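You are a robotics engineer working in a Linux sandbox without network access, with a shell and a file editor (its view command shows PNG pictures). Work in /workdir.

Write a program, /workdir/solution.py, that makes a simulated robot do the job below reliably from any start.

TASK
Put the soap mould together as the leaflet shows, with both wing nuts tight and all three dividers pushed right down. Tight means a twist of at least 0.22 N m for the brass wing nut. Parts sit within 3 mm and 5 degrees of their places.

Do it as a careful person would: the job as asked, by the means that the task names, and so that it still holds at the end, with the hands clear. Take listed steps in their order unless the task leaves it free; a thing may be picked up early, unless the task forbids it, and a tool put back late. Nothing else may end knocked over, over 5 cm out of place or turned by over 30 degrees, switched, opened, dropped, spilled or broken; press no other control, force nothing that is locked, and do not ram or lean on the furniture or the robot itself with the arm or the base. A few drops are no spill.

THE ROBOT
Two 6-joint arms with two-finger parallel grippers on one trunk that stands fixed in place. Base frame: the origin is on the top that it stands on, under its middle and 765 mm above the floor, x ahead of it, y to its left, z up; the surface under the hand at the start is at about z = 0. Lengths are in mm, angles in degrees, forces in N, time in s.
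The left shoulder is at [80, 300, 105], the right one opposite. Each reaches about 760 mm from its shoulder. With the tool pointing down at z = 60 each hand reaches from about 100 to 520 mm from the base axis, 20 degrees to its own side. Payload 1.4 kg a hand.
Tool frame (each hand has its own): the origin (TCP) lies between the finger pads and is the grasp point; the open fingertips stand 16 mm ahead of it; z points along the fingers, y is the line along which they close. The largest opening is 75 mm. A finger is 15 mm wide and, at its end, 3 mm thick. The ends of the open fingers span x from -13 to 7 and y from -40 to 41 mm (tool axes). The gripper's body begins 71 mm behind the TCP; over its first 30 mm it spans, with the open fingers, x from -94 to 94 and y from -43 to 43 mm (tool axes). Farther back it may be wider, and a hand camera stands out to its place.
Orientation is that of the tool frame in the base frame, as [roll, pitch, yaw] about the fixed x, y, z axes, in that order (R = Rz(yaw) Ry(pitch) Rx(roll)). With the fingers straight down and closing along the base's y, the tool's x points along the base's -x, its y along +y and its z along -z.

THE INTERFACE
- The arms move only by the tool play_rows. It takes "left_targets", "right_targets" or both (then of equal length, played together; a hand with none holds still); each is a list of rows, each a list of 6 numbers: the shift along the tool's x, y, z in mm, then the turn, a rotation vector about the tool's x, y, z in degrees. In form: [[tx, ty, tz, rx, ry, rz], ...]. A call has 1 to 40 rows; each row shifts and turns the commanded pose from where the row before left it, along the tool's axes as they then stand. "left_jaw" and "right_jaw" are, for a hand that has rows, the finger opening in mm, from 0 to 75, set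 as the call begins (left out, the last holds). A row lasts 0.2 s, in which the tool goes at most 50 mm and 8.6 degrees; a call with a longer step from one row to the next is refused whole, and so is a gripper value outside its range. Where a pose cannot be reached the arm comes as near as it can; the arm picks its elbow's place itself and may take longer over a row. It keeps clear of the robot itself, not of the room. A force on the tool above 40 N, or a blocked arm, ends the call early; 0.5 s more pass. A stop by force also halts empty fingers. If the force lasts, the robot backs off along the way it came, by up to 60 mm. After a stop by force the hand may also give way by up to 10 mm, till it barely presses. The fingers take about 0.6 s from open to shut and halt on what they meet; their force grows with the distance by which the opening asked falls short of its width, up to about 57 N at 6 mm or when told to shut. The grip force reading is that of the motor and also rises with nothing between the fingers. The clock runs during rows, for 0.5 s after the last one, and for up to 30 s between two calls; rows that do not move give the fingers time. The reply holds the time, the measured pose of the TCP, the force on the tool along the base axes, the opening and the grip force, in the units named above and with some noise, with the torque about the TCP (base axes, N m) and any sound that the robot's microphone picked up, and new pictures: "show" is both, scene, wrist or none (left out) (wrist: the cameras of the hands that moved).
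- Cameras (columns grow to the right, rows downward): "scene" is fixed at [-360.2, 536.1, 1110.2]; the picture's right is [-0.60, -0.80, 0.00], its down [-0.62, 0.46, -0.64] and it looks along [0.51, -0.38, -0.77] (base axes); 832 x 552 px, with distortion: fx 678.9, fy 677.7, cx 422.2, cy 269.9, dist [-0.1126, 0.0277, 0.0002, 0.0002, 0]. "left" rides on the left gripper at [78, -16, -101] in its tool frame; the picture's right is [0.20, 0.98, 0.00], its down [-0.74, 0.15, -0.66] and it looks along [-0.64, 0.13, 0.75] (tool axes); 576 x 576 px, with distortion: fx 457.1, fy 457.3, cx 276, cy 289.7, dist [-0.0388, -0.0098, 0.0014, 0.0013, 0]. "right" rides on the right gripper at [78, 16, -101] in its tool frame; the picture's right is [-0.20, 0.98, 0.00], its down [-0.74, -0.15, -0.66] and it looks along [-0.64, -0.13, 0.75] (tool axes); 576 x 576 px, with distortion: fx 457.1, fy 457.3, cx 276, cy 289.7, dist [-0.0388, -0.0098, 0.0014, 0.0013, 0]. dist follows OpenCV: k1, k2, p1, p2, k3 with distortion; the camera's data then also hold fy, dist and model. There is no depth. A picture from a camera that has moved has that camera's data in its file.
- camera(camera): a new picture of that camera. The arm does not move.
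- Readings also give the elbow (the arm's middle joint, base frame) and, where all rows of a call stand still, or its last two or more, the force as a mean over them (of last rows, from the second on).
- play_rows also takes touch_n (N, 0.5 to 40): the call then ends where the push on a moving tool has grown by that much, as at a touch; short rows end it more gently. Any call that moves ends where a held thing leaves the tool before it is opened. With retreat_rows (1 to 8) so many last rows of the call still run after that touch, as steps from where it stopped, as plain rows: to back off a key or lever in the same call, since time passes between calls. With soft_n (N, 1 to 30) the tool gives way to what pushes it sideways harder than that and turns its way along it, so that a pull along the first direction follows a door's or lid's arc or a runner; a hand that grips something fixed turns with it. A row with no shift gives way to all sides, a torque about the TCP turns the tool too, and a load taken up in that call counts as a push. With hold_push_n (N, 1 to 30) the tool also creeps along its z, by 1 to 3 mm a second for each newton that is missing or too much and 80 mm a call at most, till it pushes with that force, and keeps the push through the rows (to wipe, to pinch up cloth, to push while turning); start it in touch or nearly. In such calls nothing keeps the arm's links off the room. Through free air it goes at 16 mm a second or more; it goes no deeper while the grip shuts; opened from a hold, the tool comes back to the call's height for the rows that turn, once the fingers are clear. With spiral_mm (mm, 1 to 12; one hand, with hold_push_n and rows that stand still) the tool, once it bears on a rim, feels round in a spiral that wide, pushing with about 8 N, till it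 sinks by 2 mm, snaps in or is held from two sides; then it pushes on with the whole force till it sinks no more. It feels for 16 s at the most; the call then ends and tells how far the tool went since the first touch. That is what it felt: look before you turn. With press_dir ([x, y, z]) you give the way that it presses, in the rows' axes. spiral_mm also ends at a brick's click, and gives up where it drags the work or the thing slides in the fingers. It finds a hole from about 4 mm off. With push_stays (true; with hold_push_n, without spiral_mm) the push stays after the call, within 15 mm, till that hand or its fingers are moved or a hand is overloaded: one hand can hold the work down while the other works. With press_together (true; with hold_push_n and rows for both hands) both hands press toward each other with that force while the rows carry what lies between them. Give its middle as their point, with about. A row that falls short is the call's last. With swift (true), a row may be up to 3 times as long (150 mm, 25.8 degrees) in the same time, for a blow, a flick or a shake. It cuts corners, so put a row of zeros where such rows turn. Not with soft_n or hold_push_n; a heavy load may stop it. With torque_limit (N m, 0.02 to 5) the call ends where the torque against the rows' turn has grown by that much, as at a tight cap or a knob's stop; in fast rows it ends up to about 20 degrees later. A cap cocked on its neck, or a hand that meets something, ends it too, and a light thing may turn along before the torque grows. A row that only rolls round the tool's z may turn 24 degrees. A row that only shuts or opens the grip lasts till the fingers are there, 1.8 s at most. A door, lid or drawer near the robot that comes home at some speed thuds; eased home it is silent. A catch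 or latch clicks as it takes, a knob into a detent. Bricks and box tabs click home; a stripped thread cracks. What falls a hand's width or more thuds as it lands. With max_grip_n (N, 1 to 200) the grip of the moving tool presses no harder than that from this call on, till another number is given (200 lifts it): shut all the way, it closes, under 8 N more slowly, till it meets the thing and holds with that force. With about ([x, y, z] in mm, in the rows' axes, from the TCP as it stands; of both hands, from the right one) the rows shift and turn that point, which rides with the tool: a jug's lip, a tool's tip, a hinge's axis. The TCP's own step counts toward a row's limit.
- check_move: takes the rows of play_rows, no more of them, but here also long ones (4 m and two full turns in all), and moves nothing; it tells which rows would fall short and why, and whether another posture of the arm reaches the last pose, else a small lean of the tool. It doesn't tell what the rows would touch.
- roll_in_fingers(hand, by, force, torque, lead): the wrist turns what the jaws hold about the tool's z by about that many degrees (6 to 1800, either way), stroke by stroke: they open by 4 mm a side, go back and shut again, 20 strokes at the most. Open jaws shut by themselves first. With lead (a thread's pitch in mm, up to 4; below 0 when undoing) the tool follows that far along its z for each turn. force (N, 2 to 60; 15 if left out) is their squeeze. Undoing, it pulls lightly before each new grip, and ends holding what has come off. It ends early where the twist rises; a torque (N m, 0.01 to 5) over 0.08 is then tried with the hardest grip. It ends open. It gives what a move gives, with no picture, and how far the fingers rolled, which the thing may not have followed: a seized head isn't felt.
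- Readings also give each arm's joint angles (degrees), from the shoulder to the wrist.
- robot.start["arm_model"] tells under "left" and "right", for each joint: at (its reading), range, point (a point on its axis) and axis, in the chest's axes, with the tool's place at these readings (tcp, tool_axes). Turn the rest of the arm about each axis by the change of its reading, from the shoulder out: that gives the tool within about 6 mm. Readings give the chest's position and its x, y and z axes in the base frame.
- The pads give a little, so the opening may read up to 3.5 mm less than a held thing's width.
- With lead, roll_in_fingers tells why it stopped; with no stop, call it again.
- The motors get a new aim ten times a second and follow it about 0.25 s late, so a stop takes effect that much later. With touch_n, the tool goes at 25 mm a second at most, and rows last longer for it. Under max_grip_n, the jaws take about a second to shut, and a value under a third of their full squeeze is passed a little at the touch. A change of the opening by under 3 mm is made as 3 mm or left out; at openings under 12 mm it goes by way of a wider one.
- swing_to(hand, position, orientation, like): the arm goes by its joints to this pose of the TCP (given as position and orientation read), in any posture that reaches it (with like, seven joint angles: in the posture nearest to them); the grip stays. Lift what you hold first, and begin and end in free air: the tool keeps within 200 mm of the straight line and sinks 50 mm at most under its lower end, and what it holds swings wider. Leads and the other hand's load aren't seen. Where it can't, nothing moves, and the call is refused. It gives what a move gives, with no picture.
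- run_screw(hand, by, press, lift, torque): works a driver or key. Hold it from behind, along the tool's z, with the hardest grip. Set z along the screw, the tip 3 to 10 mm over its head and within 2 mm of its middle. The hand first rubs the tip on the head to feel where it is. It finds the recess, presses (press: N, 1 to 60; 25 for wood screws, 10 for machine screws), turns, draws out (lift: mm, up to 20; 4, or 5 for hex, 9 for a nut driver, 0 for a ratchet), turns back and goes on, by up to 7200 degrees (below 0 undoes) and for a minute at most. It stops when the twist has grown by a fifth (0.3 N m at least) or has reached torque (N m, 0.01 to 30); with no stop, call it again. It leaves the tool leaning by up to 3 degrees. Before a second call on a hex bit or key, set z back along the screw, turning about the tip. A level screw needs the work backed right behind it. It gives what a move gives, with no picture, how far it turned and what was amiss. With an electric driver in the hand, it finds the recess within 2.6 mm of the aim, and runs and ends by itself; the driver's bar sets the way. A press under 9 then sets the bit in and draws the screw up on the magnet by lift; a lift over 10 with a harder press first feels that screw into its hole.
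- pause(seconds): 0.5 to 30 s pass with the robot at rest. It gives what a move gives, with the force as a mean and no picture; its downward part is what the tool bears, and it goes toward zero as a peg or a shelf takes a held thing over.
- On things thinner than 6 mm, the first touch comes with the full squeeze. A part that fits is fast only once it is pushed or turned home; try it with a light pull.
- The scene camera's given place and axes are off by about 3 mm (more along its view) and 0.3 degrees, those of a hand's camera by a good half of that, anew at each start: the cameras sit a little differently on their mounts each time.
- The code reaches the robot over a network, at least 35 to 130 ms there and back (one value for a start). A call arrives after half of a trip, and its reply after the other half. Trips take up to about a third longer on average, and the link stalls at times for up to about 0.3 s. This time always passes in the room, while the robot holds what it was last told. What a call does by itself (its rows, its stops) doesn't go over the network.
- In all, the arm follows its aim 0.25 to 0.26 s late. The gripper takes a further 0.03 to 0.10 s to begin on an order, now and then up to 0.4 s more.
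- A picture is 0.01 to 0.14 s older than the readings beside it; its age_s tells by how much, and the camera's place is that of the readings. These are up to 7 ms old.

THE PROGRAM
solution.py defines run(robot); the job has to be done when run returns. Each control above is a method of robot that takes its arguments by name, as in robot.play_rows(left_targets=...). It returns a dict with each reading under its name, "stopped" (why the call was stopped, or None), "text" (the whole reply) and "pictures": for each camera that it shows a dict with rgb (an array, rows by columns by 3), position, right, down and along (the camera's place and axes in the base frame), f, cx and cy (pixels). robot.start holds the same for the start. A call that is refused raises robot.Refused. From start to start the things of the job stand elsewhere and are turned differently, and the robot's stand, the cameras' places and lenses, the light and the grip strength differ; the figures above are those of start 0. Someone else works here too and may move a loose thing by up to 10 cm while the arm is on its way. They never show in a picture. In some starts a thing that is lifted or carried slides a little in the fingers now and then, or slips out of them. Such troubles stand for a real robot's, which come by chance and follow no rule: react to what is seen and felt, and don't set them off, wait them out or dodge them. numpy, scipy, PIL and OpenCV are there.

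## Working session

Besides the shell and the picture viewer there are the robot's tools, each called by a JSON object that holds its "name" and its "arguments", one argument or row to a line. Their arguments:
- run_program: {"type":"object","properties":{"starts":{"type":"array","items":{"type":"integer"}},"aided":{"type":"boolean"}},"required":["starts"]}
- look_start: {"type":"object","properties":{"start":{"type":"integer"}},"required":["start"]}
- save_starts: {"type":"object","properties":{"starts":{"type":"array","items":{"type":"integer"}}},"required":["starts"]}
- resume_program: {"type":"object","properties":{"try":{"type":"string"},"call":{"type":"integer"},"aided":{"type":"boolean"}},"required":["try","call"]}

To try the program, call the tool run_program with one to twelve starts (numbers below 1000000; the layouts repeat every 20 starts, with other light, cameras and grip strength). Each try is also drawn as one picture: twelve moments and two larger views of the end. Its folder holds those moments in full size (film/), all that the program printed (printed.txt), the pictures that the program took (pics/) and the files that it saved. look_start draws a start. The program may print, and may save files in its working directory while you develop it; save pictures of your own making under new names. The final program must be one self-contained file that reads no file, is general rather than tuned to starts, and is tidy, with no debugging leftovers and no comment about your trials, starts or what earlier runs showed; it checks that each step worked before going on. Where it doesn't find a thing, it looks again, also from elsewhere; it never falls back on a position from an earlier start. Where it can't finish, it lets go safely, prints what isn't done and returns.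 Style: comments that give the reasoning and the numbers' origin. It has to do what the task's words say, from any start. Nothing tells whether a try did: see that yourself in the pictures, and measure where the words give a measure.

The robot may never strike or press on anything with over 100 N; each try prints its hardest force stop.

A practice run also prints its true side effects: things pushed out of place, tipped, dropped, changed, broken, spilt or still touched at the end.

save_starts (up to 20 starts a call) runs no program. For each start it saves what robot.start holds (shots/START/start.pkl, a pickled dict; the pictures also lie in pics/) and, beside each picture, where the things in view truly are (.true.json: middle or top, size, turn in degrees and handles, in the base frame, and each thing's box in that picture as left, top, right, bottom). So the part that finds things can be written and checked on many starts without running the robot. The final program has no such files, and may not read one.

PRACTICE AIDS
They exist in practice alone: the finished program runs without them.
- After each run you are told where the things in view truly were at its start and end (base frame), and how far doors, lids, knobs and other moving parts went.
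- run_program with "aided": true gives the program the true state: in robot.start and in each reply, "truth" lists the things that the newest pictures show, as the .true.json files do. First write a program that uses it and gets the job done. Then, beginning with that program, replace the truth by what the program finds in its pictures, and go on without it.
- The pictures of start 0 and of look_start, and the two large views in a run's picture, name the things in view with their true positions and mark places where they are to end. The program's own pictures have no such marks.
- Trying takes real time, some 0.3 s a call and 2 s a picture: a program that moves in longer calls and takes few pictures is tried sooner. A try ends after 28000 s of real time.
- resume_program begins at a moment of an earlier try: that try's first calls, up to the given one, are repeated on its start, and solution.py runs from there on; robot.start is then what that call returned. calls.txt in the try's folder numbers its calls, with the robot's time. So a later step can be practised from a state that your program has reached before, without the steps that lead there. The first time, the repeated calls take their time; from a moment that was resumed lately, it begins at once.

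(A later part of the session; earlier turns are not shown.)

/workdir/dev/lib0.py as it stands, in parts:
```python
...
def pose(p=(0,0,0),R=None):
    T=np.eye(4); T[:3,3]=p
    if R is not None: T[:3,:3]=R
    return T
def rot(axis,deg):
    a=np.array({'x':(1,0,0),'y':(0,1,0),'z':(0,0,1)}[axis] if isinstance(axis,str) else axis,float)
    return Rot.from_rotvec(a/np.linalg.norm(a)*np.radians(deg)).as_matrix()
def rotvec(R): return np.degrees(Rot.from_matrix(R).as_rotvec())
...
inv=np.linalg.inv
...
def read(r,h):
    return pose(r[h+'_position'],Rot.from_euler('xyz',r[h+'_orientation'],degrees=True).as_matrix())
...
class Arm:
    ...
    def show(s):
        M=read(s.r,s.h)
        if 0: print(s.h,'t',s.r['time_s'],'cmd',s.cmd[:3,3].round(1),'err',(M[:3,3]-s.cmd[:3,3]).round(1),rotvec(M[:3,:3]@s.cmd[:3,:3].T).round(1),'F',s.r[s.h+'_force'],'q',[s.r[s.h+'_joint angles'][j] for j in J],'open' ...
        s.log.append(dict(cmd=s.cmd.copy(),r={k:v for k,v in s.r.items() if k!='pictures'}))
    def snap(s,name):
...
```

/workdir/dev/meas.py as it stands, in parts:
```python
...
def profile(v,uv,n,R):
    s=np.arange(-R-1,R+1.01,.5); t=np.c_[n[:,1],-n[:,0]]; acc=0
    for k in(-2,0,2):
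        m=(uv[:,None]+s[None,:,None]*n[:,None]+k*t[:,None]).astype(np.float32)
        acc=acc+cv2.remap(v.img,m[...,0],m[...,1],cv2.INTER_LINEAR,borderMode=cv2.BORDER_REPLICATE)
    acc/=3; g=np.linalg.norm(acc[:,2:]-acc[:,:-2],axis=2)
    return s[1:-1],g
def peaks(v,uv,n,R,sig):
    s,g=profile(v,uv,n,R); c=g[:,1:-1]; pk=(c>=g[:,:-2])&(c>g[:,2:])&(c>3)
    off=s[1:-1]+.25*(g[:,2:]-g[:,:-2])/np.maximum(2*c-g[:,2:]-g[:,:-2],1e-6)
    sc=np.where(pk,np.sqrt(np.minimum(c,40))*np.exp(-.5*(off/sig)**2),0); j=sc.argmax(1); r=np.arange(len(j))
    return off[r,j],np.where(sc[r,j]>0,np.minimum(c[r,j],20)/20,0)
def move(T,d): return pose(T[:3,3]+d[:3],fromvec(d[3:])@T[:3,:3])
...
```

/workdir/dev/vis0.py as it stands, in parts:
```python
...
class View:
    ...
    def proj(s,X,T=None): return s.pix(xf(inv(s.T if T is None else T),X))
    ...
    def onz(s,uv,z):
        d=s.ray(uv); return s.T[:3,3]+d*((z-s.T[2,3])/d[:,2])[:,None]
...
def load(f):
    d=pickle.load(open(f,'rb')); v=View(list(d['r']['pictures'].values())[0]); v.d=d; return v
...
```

View /workdir/v/a.png

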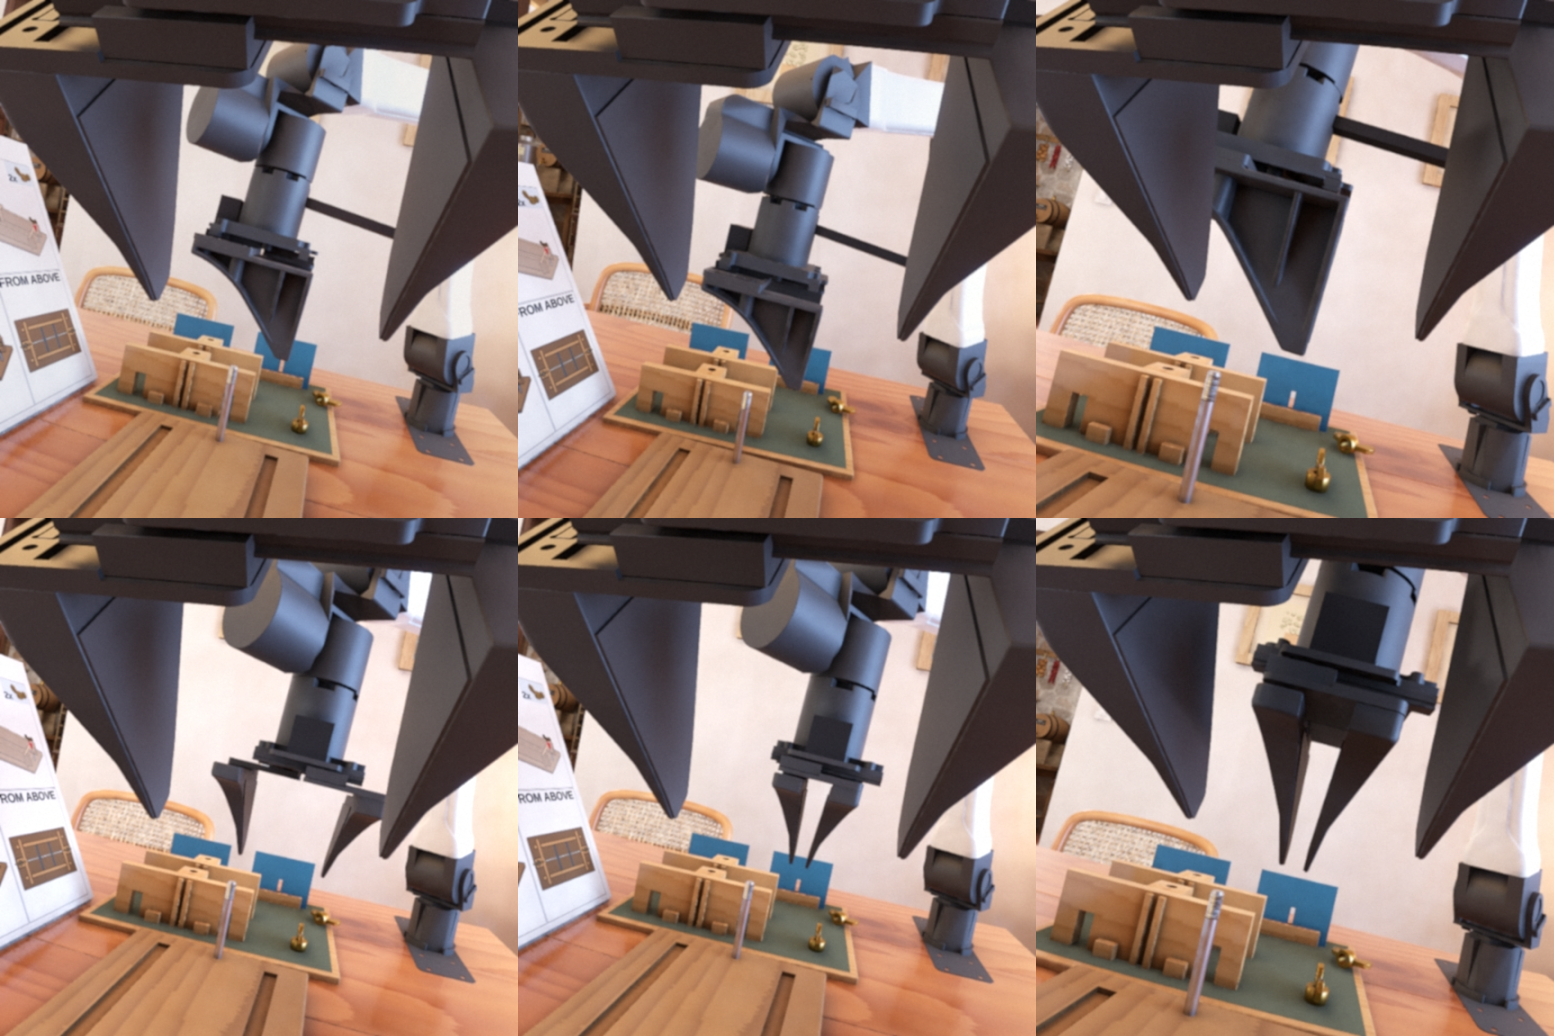

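```bash
cd /workdir/dev; cat > finger.py <<'EOF'
from meas import *
from scipy.optimize import least_squares
Z=np.array([16,14,8,0,-10,-20,-35,-50.])
x0=np.r_[[5,7,7.5,8,8,8,8,8.],[-5,-8,-13,-18,-23,-29,-38,-52.],[1.5,2,3,4.5,7,11,17,22.]]
data=[]
for s in range(20):
    d=pickle.load(open(f'/workdir/shots/{s}/start.pkl','rb'))
    for h in('left','right'):
        v=View(d['pictures'][h]); v.T=inv(read(d,h))@v.T; data.append([v,(s,h),d[h+'_opening']])
for f in sorted(glob.glob('/workdir/runs/004_start22/[12]*.pkl')):
    v=load(f);h=v.d['hand'];r=v.d['last']['r'];v.T=inv(read(r,h))@v.T;data+=[[v,(22,h),r[h+'_opening']]]*3
keys=sorted({k for _,k,_ in data}); zs=np.arange(-30,14.1,1.)
def curvesF(x,op,camy):
    xf_,xb,t=[np.interp(-zs,-Z,a) for a in x.reshape(3,-1)]; out=[]
    for s in(-1,1):
        out.append(np.c_[xf_,s*(op/2+t),zs])
        if op>20 or s*camy>0: out.append(np.c_[xb if op/2>s*camy else xf_,s*op/2+0*zs,zs])
    return out
def P(x,op,camy): return np.vstack(curvesF(x,op,camy))
x=x0.copy();M={k:np.zeros(3) for k in keys}
for sig in(10,8,6,4,3,2,1.5,1.5):
    rows=[]
    for v,k,op in data:
        T=move(v.T,np.r_[M[k],0,0,0]);cy=v.T[1,3];cs=curvesF(x,op,cy);X=np.vstack(cs);uv=v.proj(X,T)
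        t=np.vstack([np.gradient(v.proj(c,T),axis=0) for c in cs]);t/=np.linalg.norm(t,axis=1)[:,None];n=np.c_[-t[:,1],t[:,0]]
        s,g=profile(v,uv,n,np.ceil(2.5*sig)); j=(g*np.exp(-.5*(s/sig/1.5)**2)).argmax(1); off0=s[j]
        off,w=peaks(v,uv+n*off0[:,None],n,2,1);off+=off0; w=w*(uv[:,1]<460)*(uv[:,0]>10)*(uv[:,0]<565)*(g.max(1)>15)
        Jx=np.array([((v.proj(P(x+1e-2*e,op,cy),T)-uv)*n).sum(1)*100 for e in np.eye(len(x))]).T
        Jm=np.zeros((len(X),3*len(keys)));i=keys.index(k)
        for a in range(3): Jm[:,3*i+a]=((v.proj(X,move(T,np.eye(6)[a]*1e-2))-uv)*n).sum(1)*100
        rows.append((np.c_[Jx,Jm],off,w))
    A,b,w=[np.concatenate(a) for a in zip(*rows)];d=np.zeros(A.shape[1]);m=np.hstack([M[k] for k in keys])
    for it in range(5):
        ww=w/(1+((b-A@d)/(.5*sig))**2);pr=np.r_[np.full(len(x),.5),np.full(len(m),1.)]
        d=np.linalg.solve(A.T@(A*ww[:,None])+np.diag(pr),A.T@(ww*b)-np.r_[0*x,m])
    x+=d[:len(x)]
    for i,k in enumerate(keys): M[k]+=d[len(x)+3*i:][:3]
    print(sig,np.median(np.abs(b[w>.5])).round(2),end='; ')
print('\n',x.reshape(3,-1).round(1)); m=np.array([M[k] for k in keys]);print(m.mean(0),m.std(0))
for h in('left','right'):
    C=np.array([v.T[:3,3] for v,k,_ in data[:40] if k[1]==h]);m=np.array([M[k] for v,k,_ in data[:40] if k[1]==h]);print(h,C.mean(0).round(1),C.std(0).round(2),(C+m).mean(0).round(1),(C+m).std(0).round(2))
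ims=[]
for v,k,op in (data[0],data[40+3*2],data[40+3*4],data[40+3*9]):
    im=v.rgb[...,::-1].copy()
    for u in v.proj(P(x,op,v.T[1,3]),move(v.T,np.r_[M[k],0,0,0])): cv2.circle(im,tuple(np.round(u*16).astype(int)),14,(255,0,255),-1,cv2.LINE_AA,4)
    ims.append(im[150:])
cv2.imwrite('/workdir/v/a.png',np.vstack([np.hstack(ims[:2]),np.hstack(ims[2:])]))
EOF
OPENBLAS_NUM_THREADS=1 python3 finger.py
```

```text
10 3.73; 8 0.66; 6 0.54; 4 0.52; 3 0.48; 2 0.43; 1.5 0.36; 1.5 0.32; 
 [[  5.    5.6   5.6   5.4   5.4   5.6   5.6   8. ]
 [ -5.   -7.8 -13.5 -20.  -26.7 -34.  -44.8 -52. ]
 [  1.5   2.9   4.    5.6   7.3  11.2  17.5  22. ]]
[ 0.0025541  -0.17647926  0.61328099] [1.53947254 0.96543743 1.77321821]
left [ 76.6 -15.4 -99.8] [0.19 0.15 0.16] [ 77.3 -16.1 -99.9] [1.46 0.73 1.67]
right [  77.6   15.8 -101.1] [0.17 0.18 0.13] [ 77.1  16.1 -99.9] [1.38 0.82 1.74]
```

View /workdir/v/a.png

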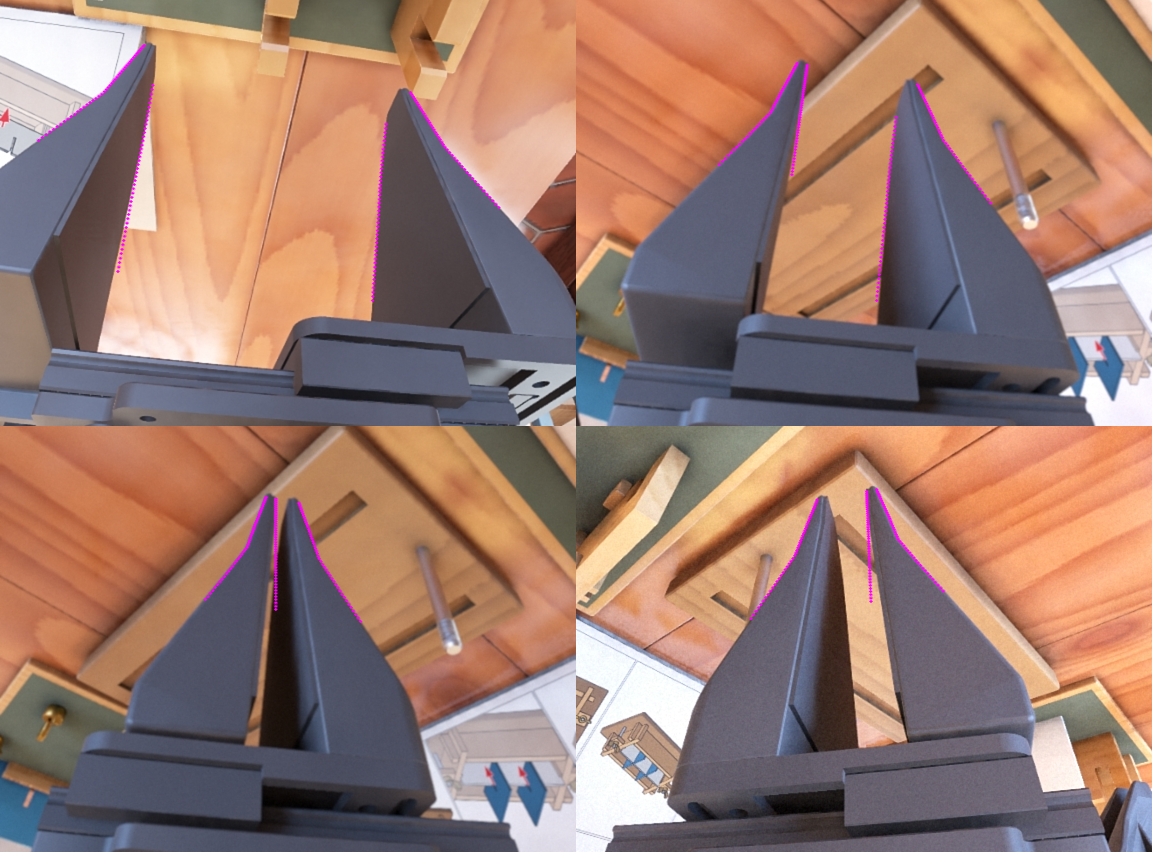

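```bash
cd /workdir/dev; python3 - <<'EOF'
s=open('finger.py').read()
s=s.replace("[1.5,2,3,4.5,7,11,17,22.]]","[1.5,2.9,4,5.6,7.3,11,17,22.],[0,0,.3,.7,1.2,1.7,2.4,3.]]")
s=s.replace("xf_,xb,t=[np.interp(-zs,-Z,a) for a in x.reshape(3,-1)]","xf_,xb,t,yi=[np.interp(-zs,-Z,a) for a in x.reshape(4,-1)]")
s=s.replace("xf_,s*op/2+0*zs,zs])","xf_,s*(op/2+yi),zs])").replace("x.reshape(3,-1).round(1)","x.reshape(4,-1).round(1)")
s=s.replace("op/2>s*camy","op/2>s*camy+3").replace("zs=np.arange(-30,14.1,1.)","zs=np.arange(-45,14.1,1.)")
open('finger.py','w').write(s)
EOF
OPENBLAS_NUM_THREADS=1 python3 finger.py
cat > nutfit.py <<'EOF'
from meas import *
from scipy.optimize import least_squares
# hand-read wing corners (upper face) in the enlarged crop of the lying nut, and boss outline
v=load('/workdir/runs/004_start22/34_nut.pkl')
pts=np.array([(610,657),(548,643),(522,597),(531,557),(578,558),(609,622),(712,657),(777,631),(795,587),(778,550),(727,553),(704,612)])
uv=(pts-[462,440]+.5)/2.2-.5+[180,50]
X=v.onz(uv,19)[:,:2]; a,b=X[2],X[8]; ex=(b-a)/np.linalg.norm(b-a); ez=np.array([-ex[1],ex[0]]); sc=46/np.linalg.norm(b-a)
L=np.c_[(X-(a+b)/2)@ex,(X-(a+b)/2)@ez]*sc
print(sc);print(L.round(1).tolist())
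EOF
python3 nutfit.py
```

```text
10 5.78; 8 0.48; 6 0.39; 4 0.36; 3 0.33; 2 0.3; 1.5 0.25; 1.5 0.22; 
 [[  5.    5.3   5.2   5.1   5.1   5.2   5.1   5.2]
 [ -5.   -8.  -13.4 -20.6 -29.8 -38.9 -52.8 -54.6]
 [  1.5   3.2   4.3   5.8   7.6  11.5  17.9  24.1]
 [  0.    0.   -0.    0.1   0.8   1.4   2.4   1. ]]
[ 0.01694241 -0.18610934  0.43127887] [1.55057447 1.04079222 1.81825641]
left [ 76.6 -15.4 -99.8] [0.19 0.15 0.16] [  77.3  -16.2 -100.1] [1.47 0.73 1.67]
right [  77.6   15.8 -101.1] [0.17 0.18 0.13] [  77.1   16.2 -100.1] [1.4  0.84 1.82]
1.0118298355812705
[[-8.9, -11.3], [-19.5, -8.3], [-23.0, -0.0], [-20.7, 6.6], [-12.9, 6.1], [-8.6, -4.9], [9.0, -11.9], [20.2, -7.6], [23.0, -0.0], [20.0, 6.2], [11.6, 6.0], [7.7, -3.8]]
```

```bash
cd /workdir/dev; df -h /workdir | tail -1
python3 - <<'EOF'
from lib0 import *
from scipy.optimize import least_squares
for h,sg,i in(('left',1,0),('right',-1,1)):
    log=pickle.load(open('/workdir/runs/003_start2/logs.pkl','rb'))[i]+pickle.load(open('/workdir/runs/003_start11/logs.pkl','rb'))[i]
    def fk(q,p):
        T=pose((p[0],sg*p[1],0),rot('z',-sg*q[0]))@pose((p[2],0,p[3]),rot('y',q[1]))@pose((0,0,p[4]),rot('y',q[2]))@pose((p[5],0,p[6]),rot('y',q[3]))@pose((0,0,p[7]),rot('x',-sg*(q[4]-90)))@pose(R=rot('z',-sg*q[5]))@pose(p[8:11])
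        return T
    def res(p):
        o=[]
        for l in log:
            F=fk(np.array(l['r'][h+'_joint angles'])[J],p);T=read(l['r'],h);o+=list(F[:3,3]-T[:3,3])+list(rotvec(F[:3,:3].T@T[:3,:3]))
        return np.array(o)
    r=least_squares(res,[60,300,20,105,264,-60,245,74,44,0,166]);print(r.x.round(1),r.fun.reshape(-1,6).std(0).round(2))
EOF
```

```text
/dev/vda        252G  1.7G   80G   3% /
[ 59.8 300.   19.9 105.5 263.6 -60.2 245.3  74.6  44.1  -0.  165.9] [0.26 0.17 0.27 0.06 0.06 0.05]
[ 59.9 300.1  19.9 105.  264.  -60.3 245.1  74.4  44.1   0.  166.2] [0.18 0.21 0.19 0.04 0.04 0.05]
```

```bash
cd /workdir && ls -la . dev runs shots start0 && cat dev/lib0.py
```

```text
.:
total 44
drwxr-xr-x  8 agent agent 4096 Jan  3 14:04 .
drwxr-xr-x 22 root  root  4096 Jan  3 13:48 ..
drwxr-xr-x  2 agent agent 4096 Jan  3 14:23 dev
drwxr-xr-x  2 agent agent 4096 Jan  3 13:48 pics
drwxr-xr-x  6 agent agent 4096 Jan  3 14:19 runs
drwxr-xr-x 22 agent agent 4096 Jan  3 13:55 shots
-rw-r--r--  1 agent agent 5164 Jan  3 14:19 solution.py
drwxr-xr-x  3 agent agent 4096 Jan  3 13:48 start0
drwxr-xr-x  2 agent agent 4096 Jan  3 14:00 v

dev:
total 116
drwxr-xr-x 2 agent agent  4096 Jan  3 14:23 .
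drwxr-xr-x 8 agent agent  4096 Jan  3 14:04 ..
-rw-r--r-- 1 agent agent  1036 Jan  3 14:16 armerr.py
-rw-r--r-- 1 agent agent  2637 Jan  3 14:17 armerr2.py
-rw-r--r-- 1 agent agent 21447 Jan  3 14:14 bundle.pkl
-rw-r--r-- 1 agent agent  3016 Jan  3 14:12 bundle.py
-rw-r--r-- 1 agent agent 14996 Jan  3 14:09 cams0.pkl
-rw-r--r-- 1 agent agent  1489 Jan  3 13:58 e1.py
-rw-r--r-- 1 agent agent  2465 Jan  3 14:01 e2.py
-rw-r--r-- 1 agent agent  1173 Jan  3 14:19 e3.py
-rw-r--r-- 1 agent agent  2970 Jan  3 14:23 finger.py
-rw-r--r-- 1 agent agent  3991 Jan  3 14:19 lib0.py
-rw-r--r-- 1 agent agent  9189 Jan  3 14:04 meas.py
-rw-r--r-- 1 agent agent   790 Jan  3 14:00 mont.py
-rw-r--r-- 1 agent agent   576 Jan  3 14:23 nutfit.py
-rw-r--r-- 1 agent agent   428 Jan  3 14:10 showb.py
-rw-r--r-- 1 agent agent   816 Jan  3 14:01 t1.py
-rw-r--r-- 1 agent agent   188 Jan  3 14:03 topng.py
-rw-r--r-- 1 agent agent  1538 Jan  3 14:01 vis0.py

runs:
total 24
drwxr-xr-x 6 agent agent 4096 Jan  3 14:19 .
drwxr-xr-x 8 agent agent 4096 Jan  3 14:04 ..
drwxr-xr-x 4 agent agent 4096 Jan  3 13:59 002_start0
drwxr-xr-x 4 agent agent 4096 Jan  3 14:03 003_start11
drwxr-xr-x 4 agent agent 4096 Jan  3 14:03 003_start2
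drwxr-xr-x 4 agent agent 4096 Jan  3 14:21 004_start22

shots:
total 88
drwxr-xr-x 22 agent agent 4096 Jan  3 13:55 .
drwxr-xr-x  8 agent agent 4096 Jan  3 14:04 ..
drwxr-xr-x  3 agent agent 4096 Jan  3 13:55 0
drwxr-xr-x  3 agent agent 4096 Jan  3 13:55 1
drwxr-xr-x  3 agent agent 4096 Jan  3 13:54 10
drwxr-xr-x  3 agent agent 4096 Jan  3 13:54 11
drwxr-xr-x  3 agent agent 4096 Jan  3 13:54 12
drwxr-xr-x  3 agent agent 4096 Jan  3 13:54 13
drwxr-xr-x  3 agent agent 4096 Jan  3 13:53 14
drwxr-xr-x  3 agent agent 4096 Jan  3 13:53 15
drwxr-xr-x  3 agent agent 4096 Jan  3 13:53 16
drwxr-xr-x  3 agent agent 4096 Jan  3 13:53 17
drwxr-xr-x  3 agent agent 4096 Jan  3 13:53 18
drwxr-xr-x  3 agent agent 4096 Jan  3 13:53 19
drwxr-xr-x  3 agent agent 4096 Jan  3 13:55 2
drwxr-xr-x  3 agent agent 4096 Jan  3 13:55 3
drwxr-xr-x  3 agent agent 4096 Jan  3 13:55 4
drwxr-xr-x  3 agent agent 4096 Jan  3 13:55 5
drwxr-xr-x  3 agent agent 4096 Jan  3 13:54 6
drwxr-xr-x  3 agent agent 4096 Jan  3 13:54 7
drwxr-xr-x  3 agent agent 4096 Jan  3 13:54 8
drwxr-xr-x  3 agent agent 4096 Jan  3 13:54 9

start0:
total 12
drwxr-xr-x 3 agent agent 4096 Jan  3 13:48 .
drwxr-xr-x 8 agent agent 4096 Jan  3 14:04 ..
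drwxr-xr-x 2 agent agent 4096 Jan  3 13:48 pics
import numpy as np, pickle, json
from scipy.spatial.transform import Rotation as Rot

def pose(p=(0,0,0),R=None):
    T=np.eye(4); T[:3,3]=p
    if R is not None: T[:3,:3]=R
    return T
def rot(axis,deg):
    a=np.array({'x':(1,0,0),'y':(0,1,0),'z':(0,0,1)}[axis] if isinstance(axis,str) else axis,float)
    return Rot.from_rotvec(a/np.linalg.norm(a)*np.radians(deg)).as_matrix()
def rotvec(R): return np.degrees(Rot.from_matrix(R).as_rotvec())
def fromvec(v): return Rot.from_rotvec(np.radians(v)).as_matrix()
inv=np.linalg.inv
DOWN=np.diag([-1.,1,-1])
def down(p,yaw=0,pitch=0,roll=0):
    # pitch>0: fingers swing away from the camera side (forward)
    return pose(p,rot('z',yaw)@rot('y',-pitch)@rot('x',roll)@DOWN)
def read(r,h):
    return pose(r[h+'_position'],Rot.from_euler('xyz',r[h+'_orientation'],degrees=True).as_matrix())
J=[0,1,3,4,5,6]
class Kin:
    def __init__(s,start,h):
        m=start['arm_model'][h]
        s.q0=np.array(m['at'])[J]; s.lim=np.array(m['range'])[J]
        c=np.array(start['chest position'])
        s.p=np.array(m['point'])[J]+c; a=np.array(m['axis'])[J]; s.a=a/np.linalg.norm(a,axis=1)[:,None]
        s.T0=pose(np.array(m['tcp'])+c,Rot.from_matrix(np.array(m['tool_axes']).T).as_matrix())
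    def fk(s,q,jac=False):
        T=np.eye(4); P=[];A=[]
        for i in range(6):
            P.append(T[:3,:3]@s.p[i]+T[:3,3]);A.append(T[:3,:3]@s.a[i])
            R=fromvec(s.a[i]*(q[i]-s.q0[i]))
            T=T@pose(s.p[i]-R@s.p[i],R)
        T=T@s.T0
        if not jac: return T
        P=np.array(P);A=np.array(A)
        return T,np.vstack([np.cross(A,T[:3,3]-P).T*np.pi/180,A.T])
    def ik(s,T,q=None):
        q=s.q0.copy() if q is None else np.array(q,float)
        for it in range(60):
            F,Jm=s.fk(q,True)
            e=np.r_[T[:3,3]-F[:3,3],rotvec(T[:3,:3]@F[:3,:3].T)]
            if np.abs(e).max()<1e-2: break
            d=np.linalg.solve(Jm.T@Jm+1e-3*np.eye(6),Jm.T@e)
            q+=d*min(1,20/np.abs(d).max())
        margin=np.minimum(q-s.lim[:,0],s.lim[:,1]-q).min()
        return q,(margin if np.abs(e).max()<0.5 else -99)
CAM={'left':([78,-16,-101],[0.20,0.98,0],[-0.74,0.15,-0.66],[-0.64,0.13,0.75]),'right':([78,16,-101],[-0.20,0.98,0],[-0.74,-0.15,-0.66],[-0.64,-0.13,0.75])}
def camT(h):
    p,r,d,a=CAM[h]; return pose(p,Rot.from_matrix(np.array([r,d,a]).T).as_matrix())
def look(h,target,dist,yaw,pitch,roll=0,px=(0,-0.25)):
    R=down((0,0,0),yaw,pitch,roll)[:3,:3]; C=camT(h)
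    ray=np.array([px[0],px[1],1.]);ray/=np.linalg.norm(ray)
    v=C[:3,3]+C[:3,:3]@ray*dist
    return pose(np.array(target)-R@v,R)
class Arm:
    def __init__(s,robot,h):
        s.robot=robot;s.h=h;s.r=robot.start;s.cmd=read(s.r,h);s.kin=Kin(robot.start,h);s.log=[]
    def rows(s,T,step=30,turn=7):
        D=inv(s.cmd)@T; v=rotvec(D[:3,:3])
        n=max(1,int(np.ceil(max(np.linalg.norm(D[:3,3])/step,np.linalg.norm(v)/turn))))
        out=[];prev=np.eye(4)
        for i in range(1,n+1):
            c=pose(D[:3,3]*i/n,fromvec(v*i/n)); d=inv(prev)@c; prev=c
            out.append([float(x) for x in np.r_[d[:3,3],rotvec(d[:3,:3])]])
        return out
    def go(s,T,step=30,turn=7,still=1,**kw):
        rows=s.rows(T,step,turn)+[[0.]*6]*still
        if 'jaw' in kw: kw[s.h+'_jaw']=kw.pop('jaw')
        while rows:
            s.r=s.robot.play_rows(**{s.h+'_targets':rows[:40]},**kw); rows=rows[40:]
        s.cmd=T.copy(); s.show()
        return s.r
    def show(s):
        M=read(s.r,s.h)
        if 0: print(s.h,'t',s.r['time_s'],'cmd',s.cmd[:3,3].round(1),'err',(M[:3,3]-s.cmd[:3,3]).round(1),rotvec(M[:3,:3]@s.cmd[:3,:3].T).round(1),'F',s.r[s.h+'_force'],'q',[s.r[s.h+'_joint angles'][j] for j in J],'open',s.r[s.h+'_opening'],s.r['stopped'] or '')
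        s.log.append(dict(cmd=s.cmd.copy(),r={k:v for k,v in s.r.items() if k!='pictures'}))
    def snap(s,name):
        r=s.robot.camera(camera=s.h)
        pickle.dump(dict(r=r,last=s.log[-1] if s.log else None,hand=s.h),open(name+'.pkl','wb'))
        return r
```

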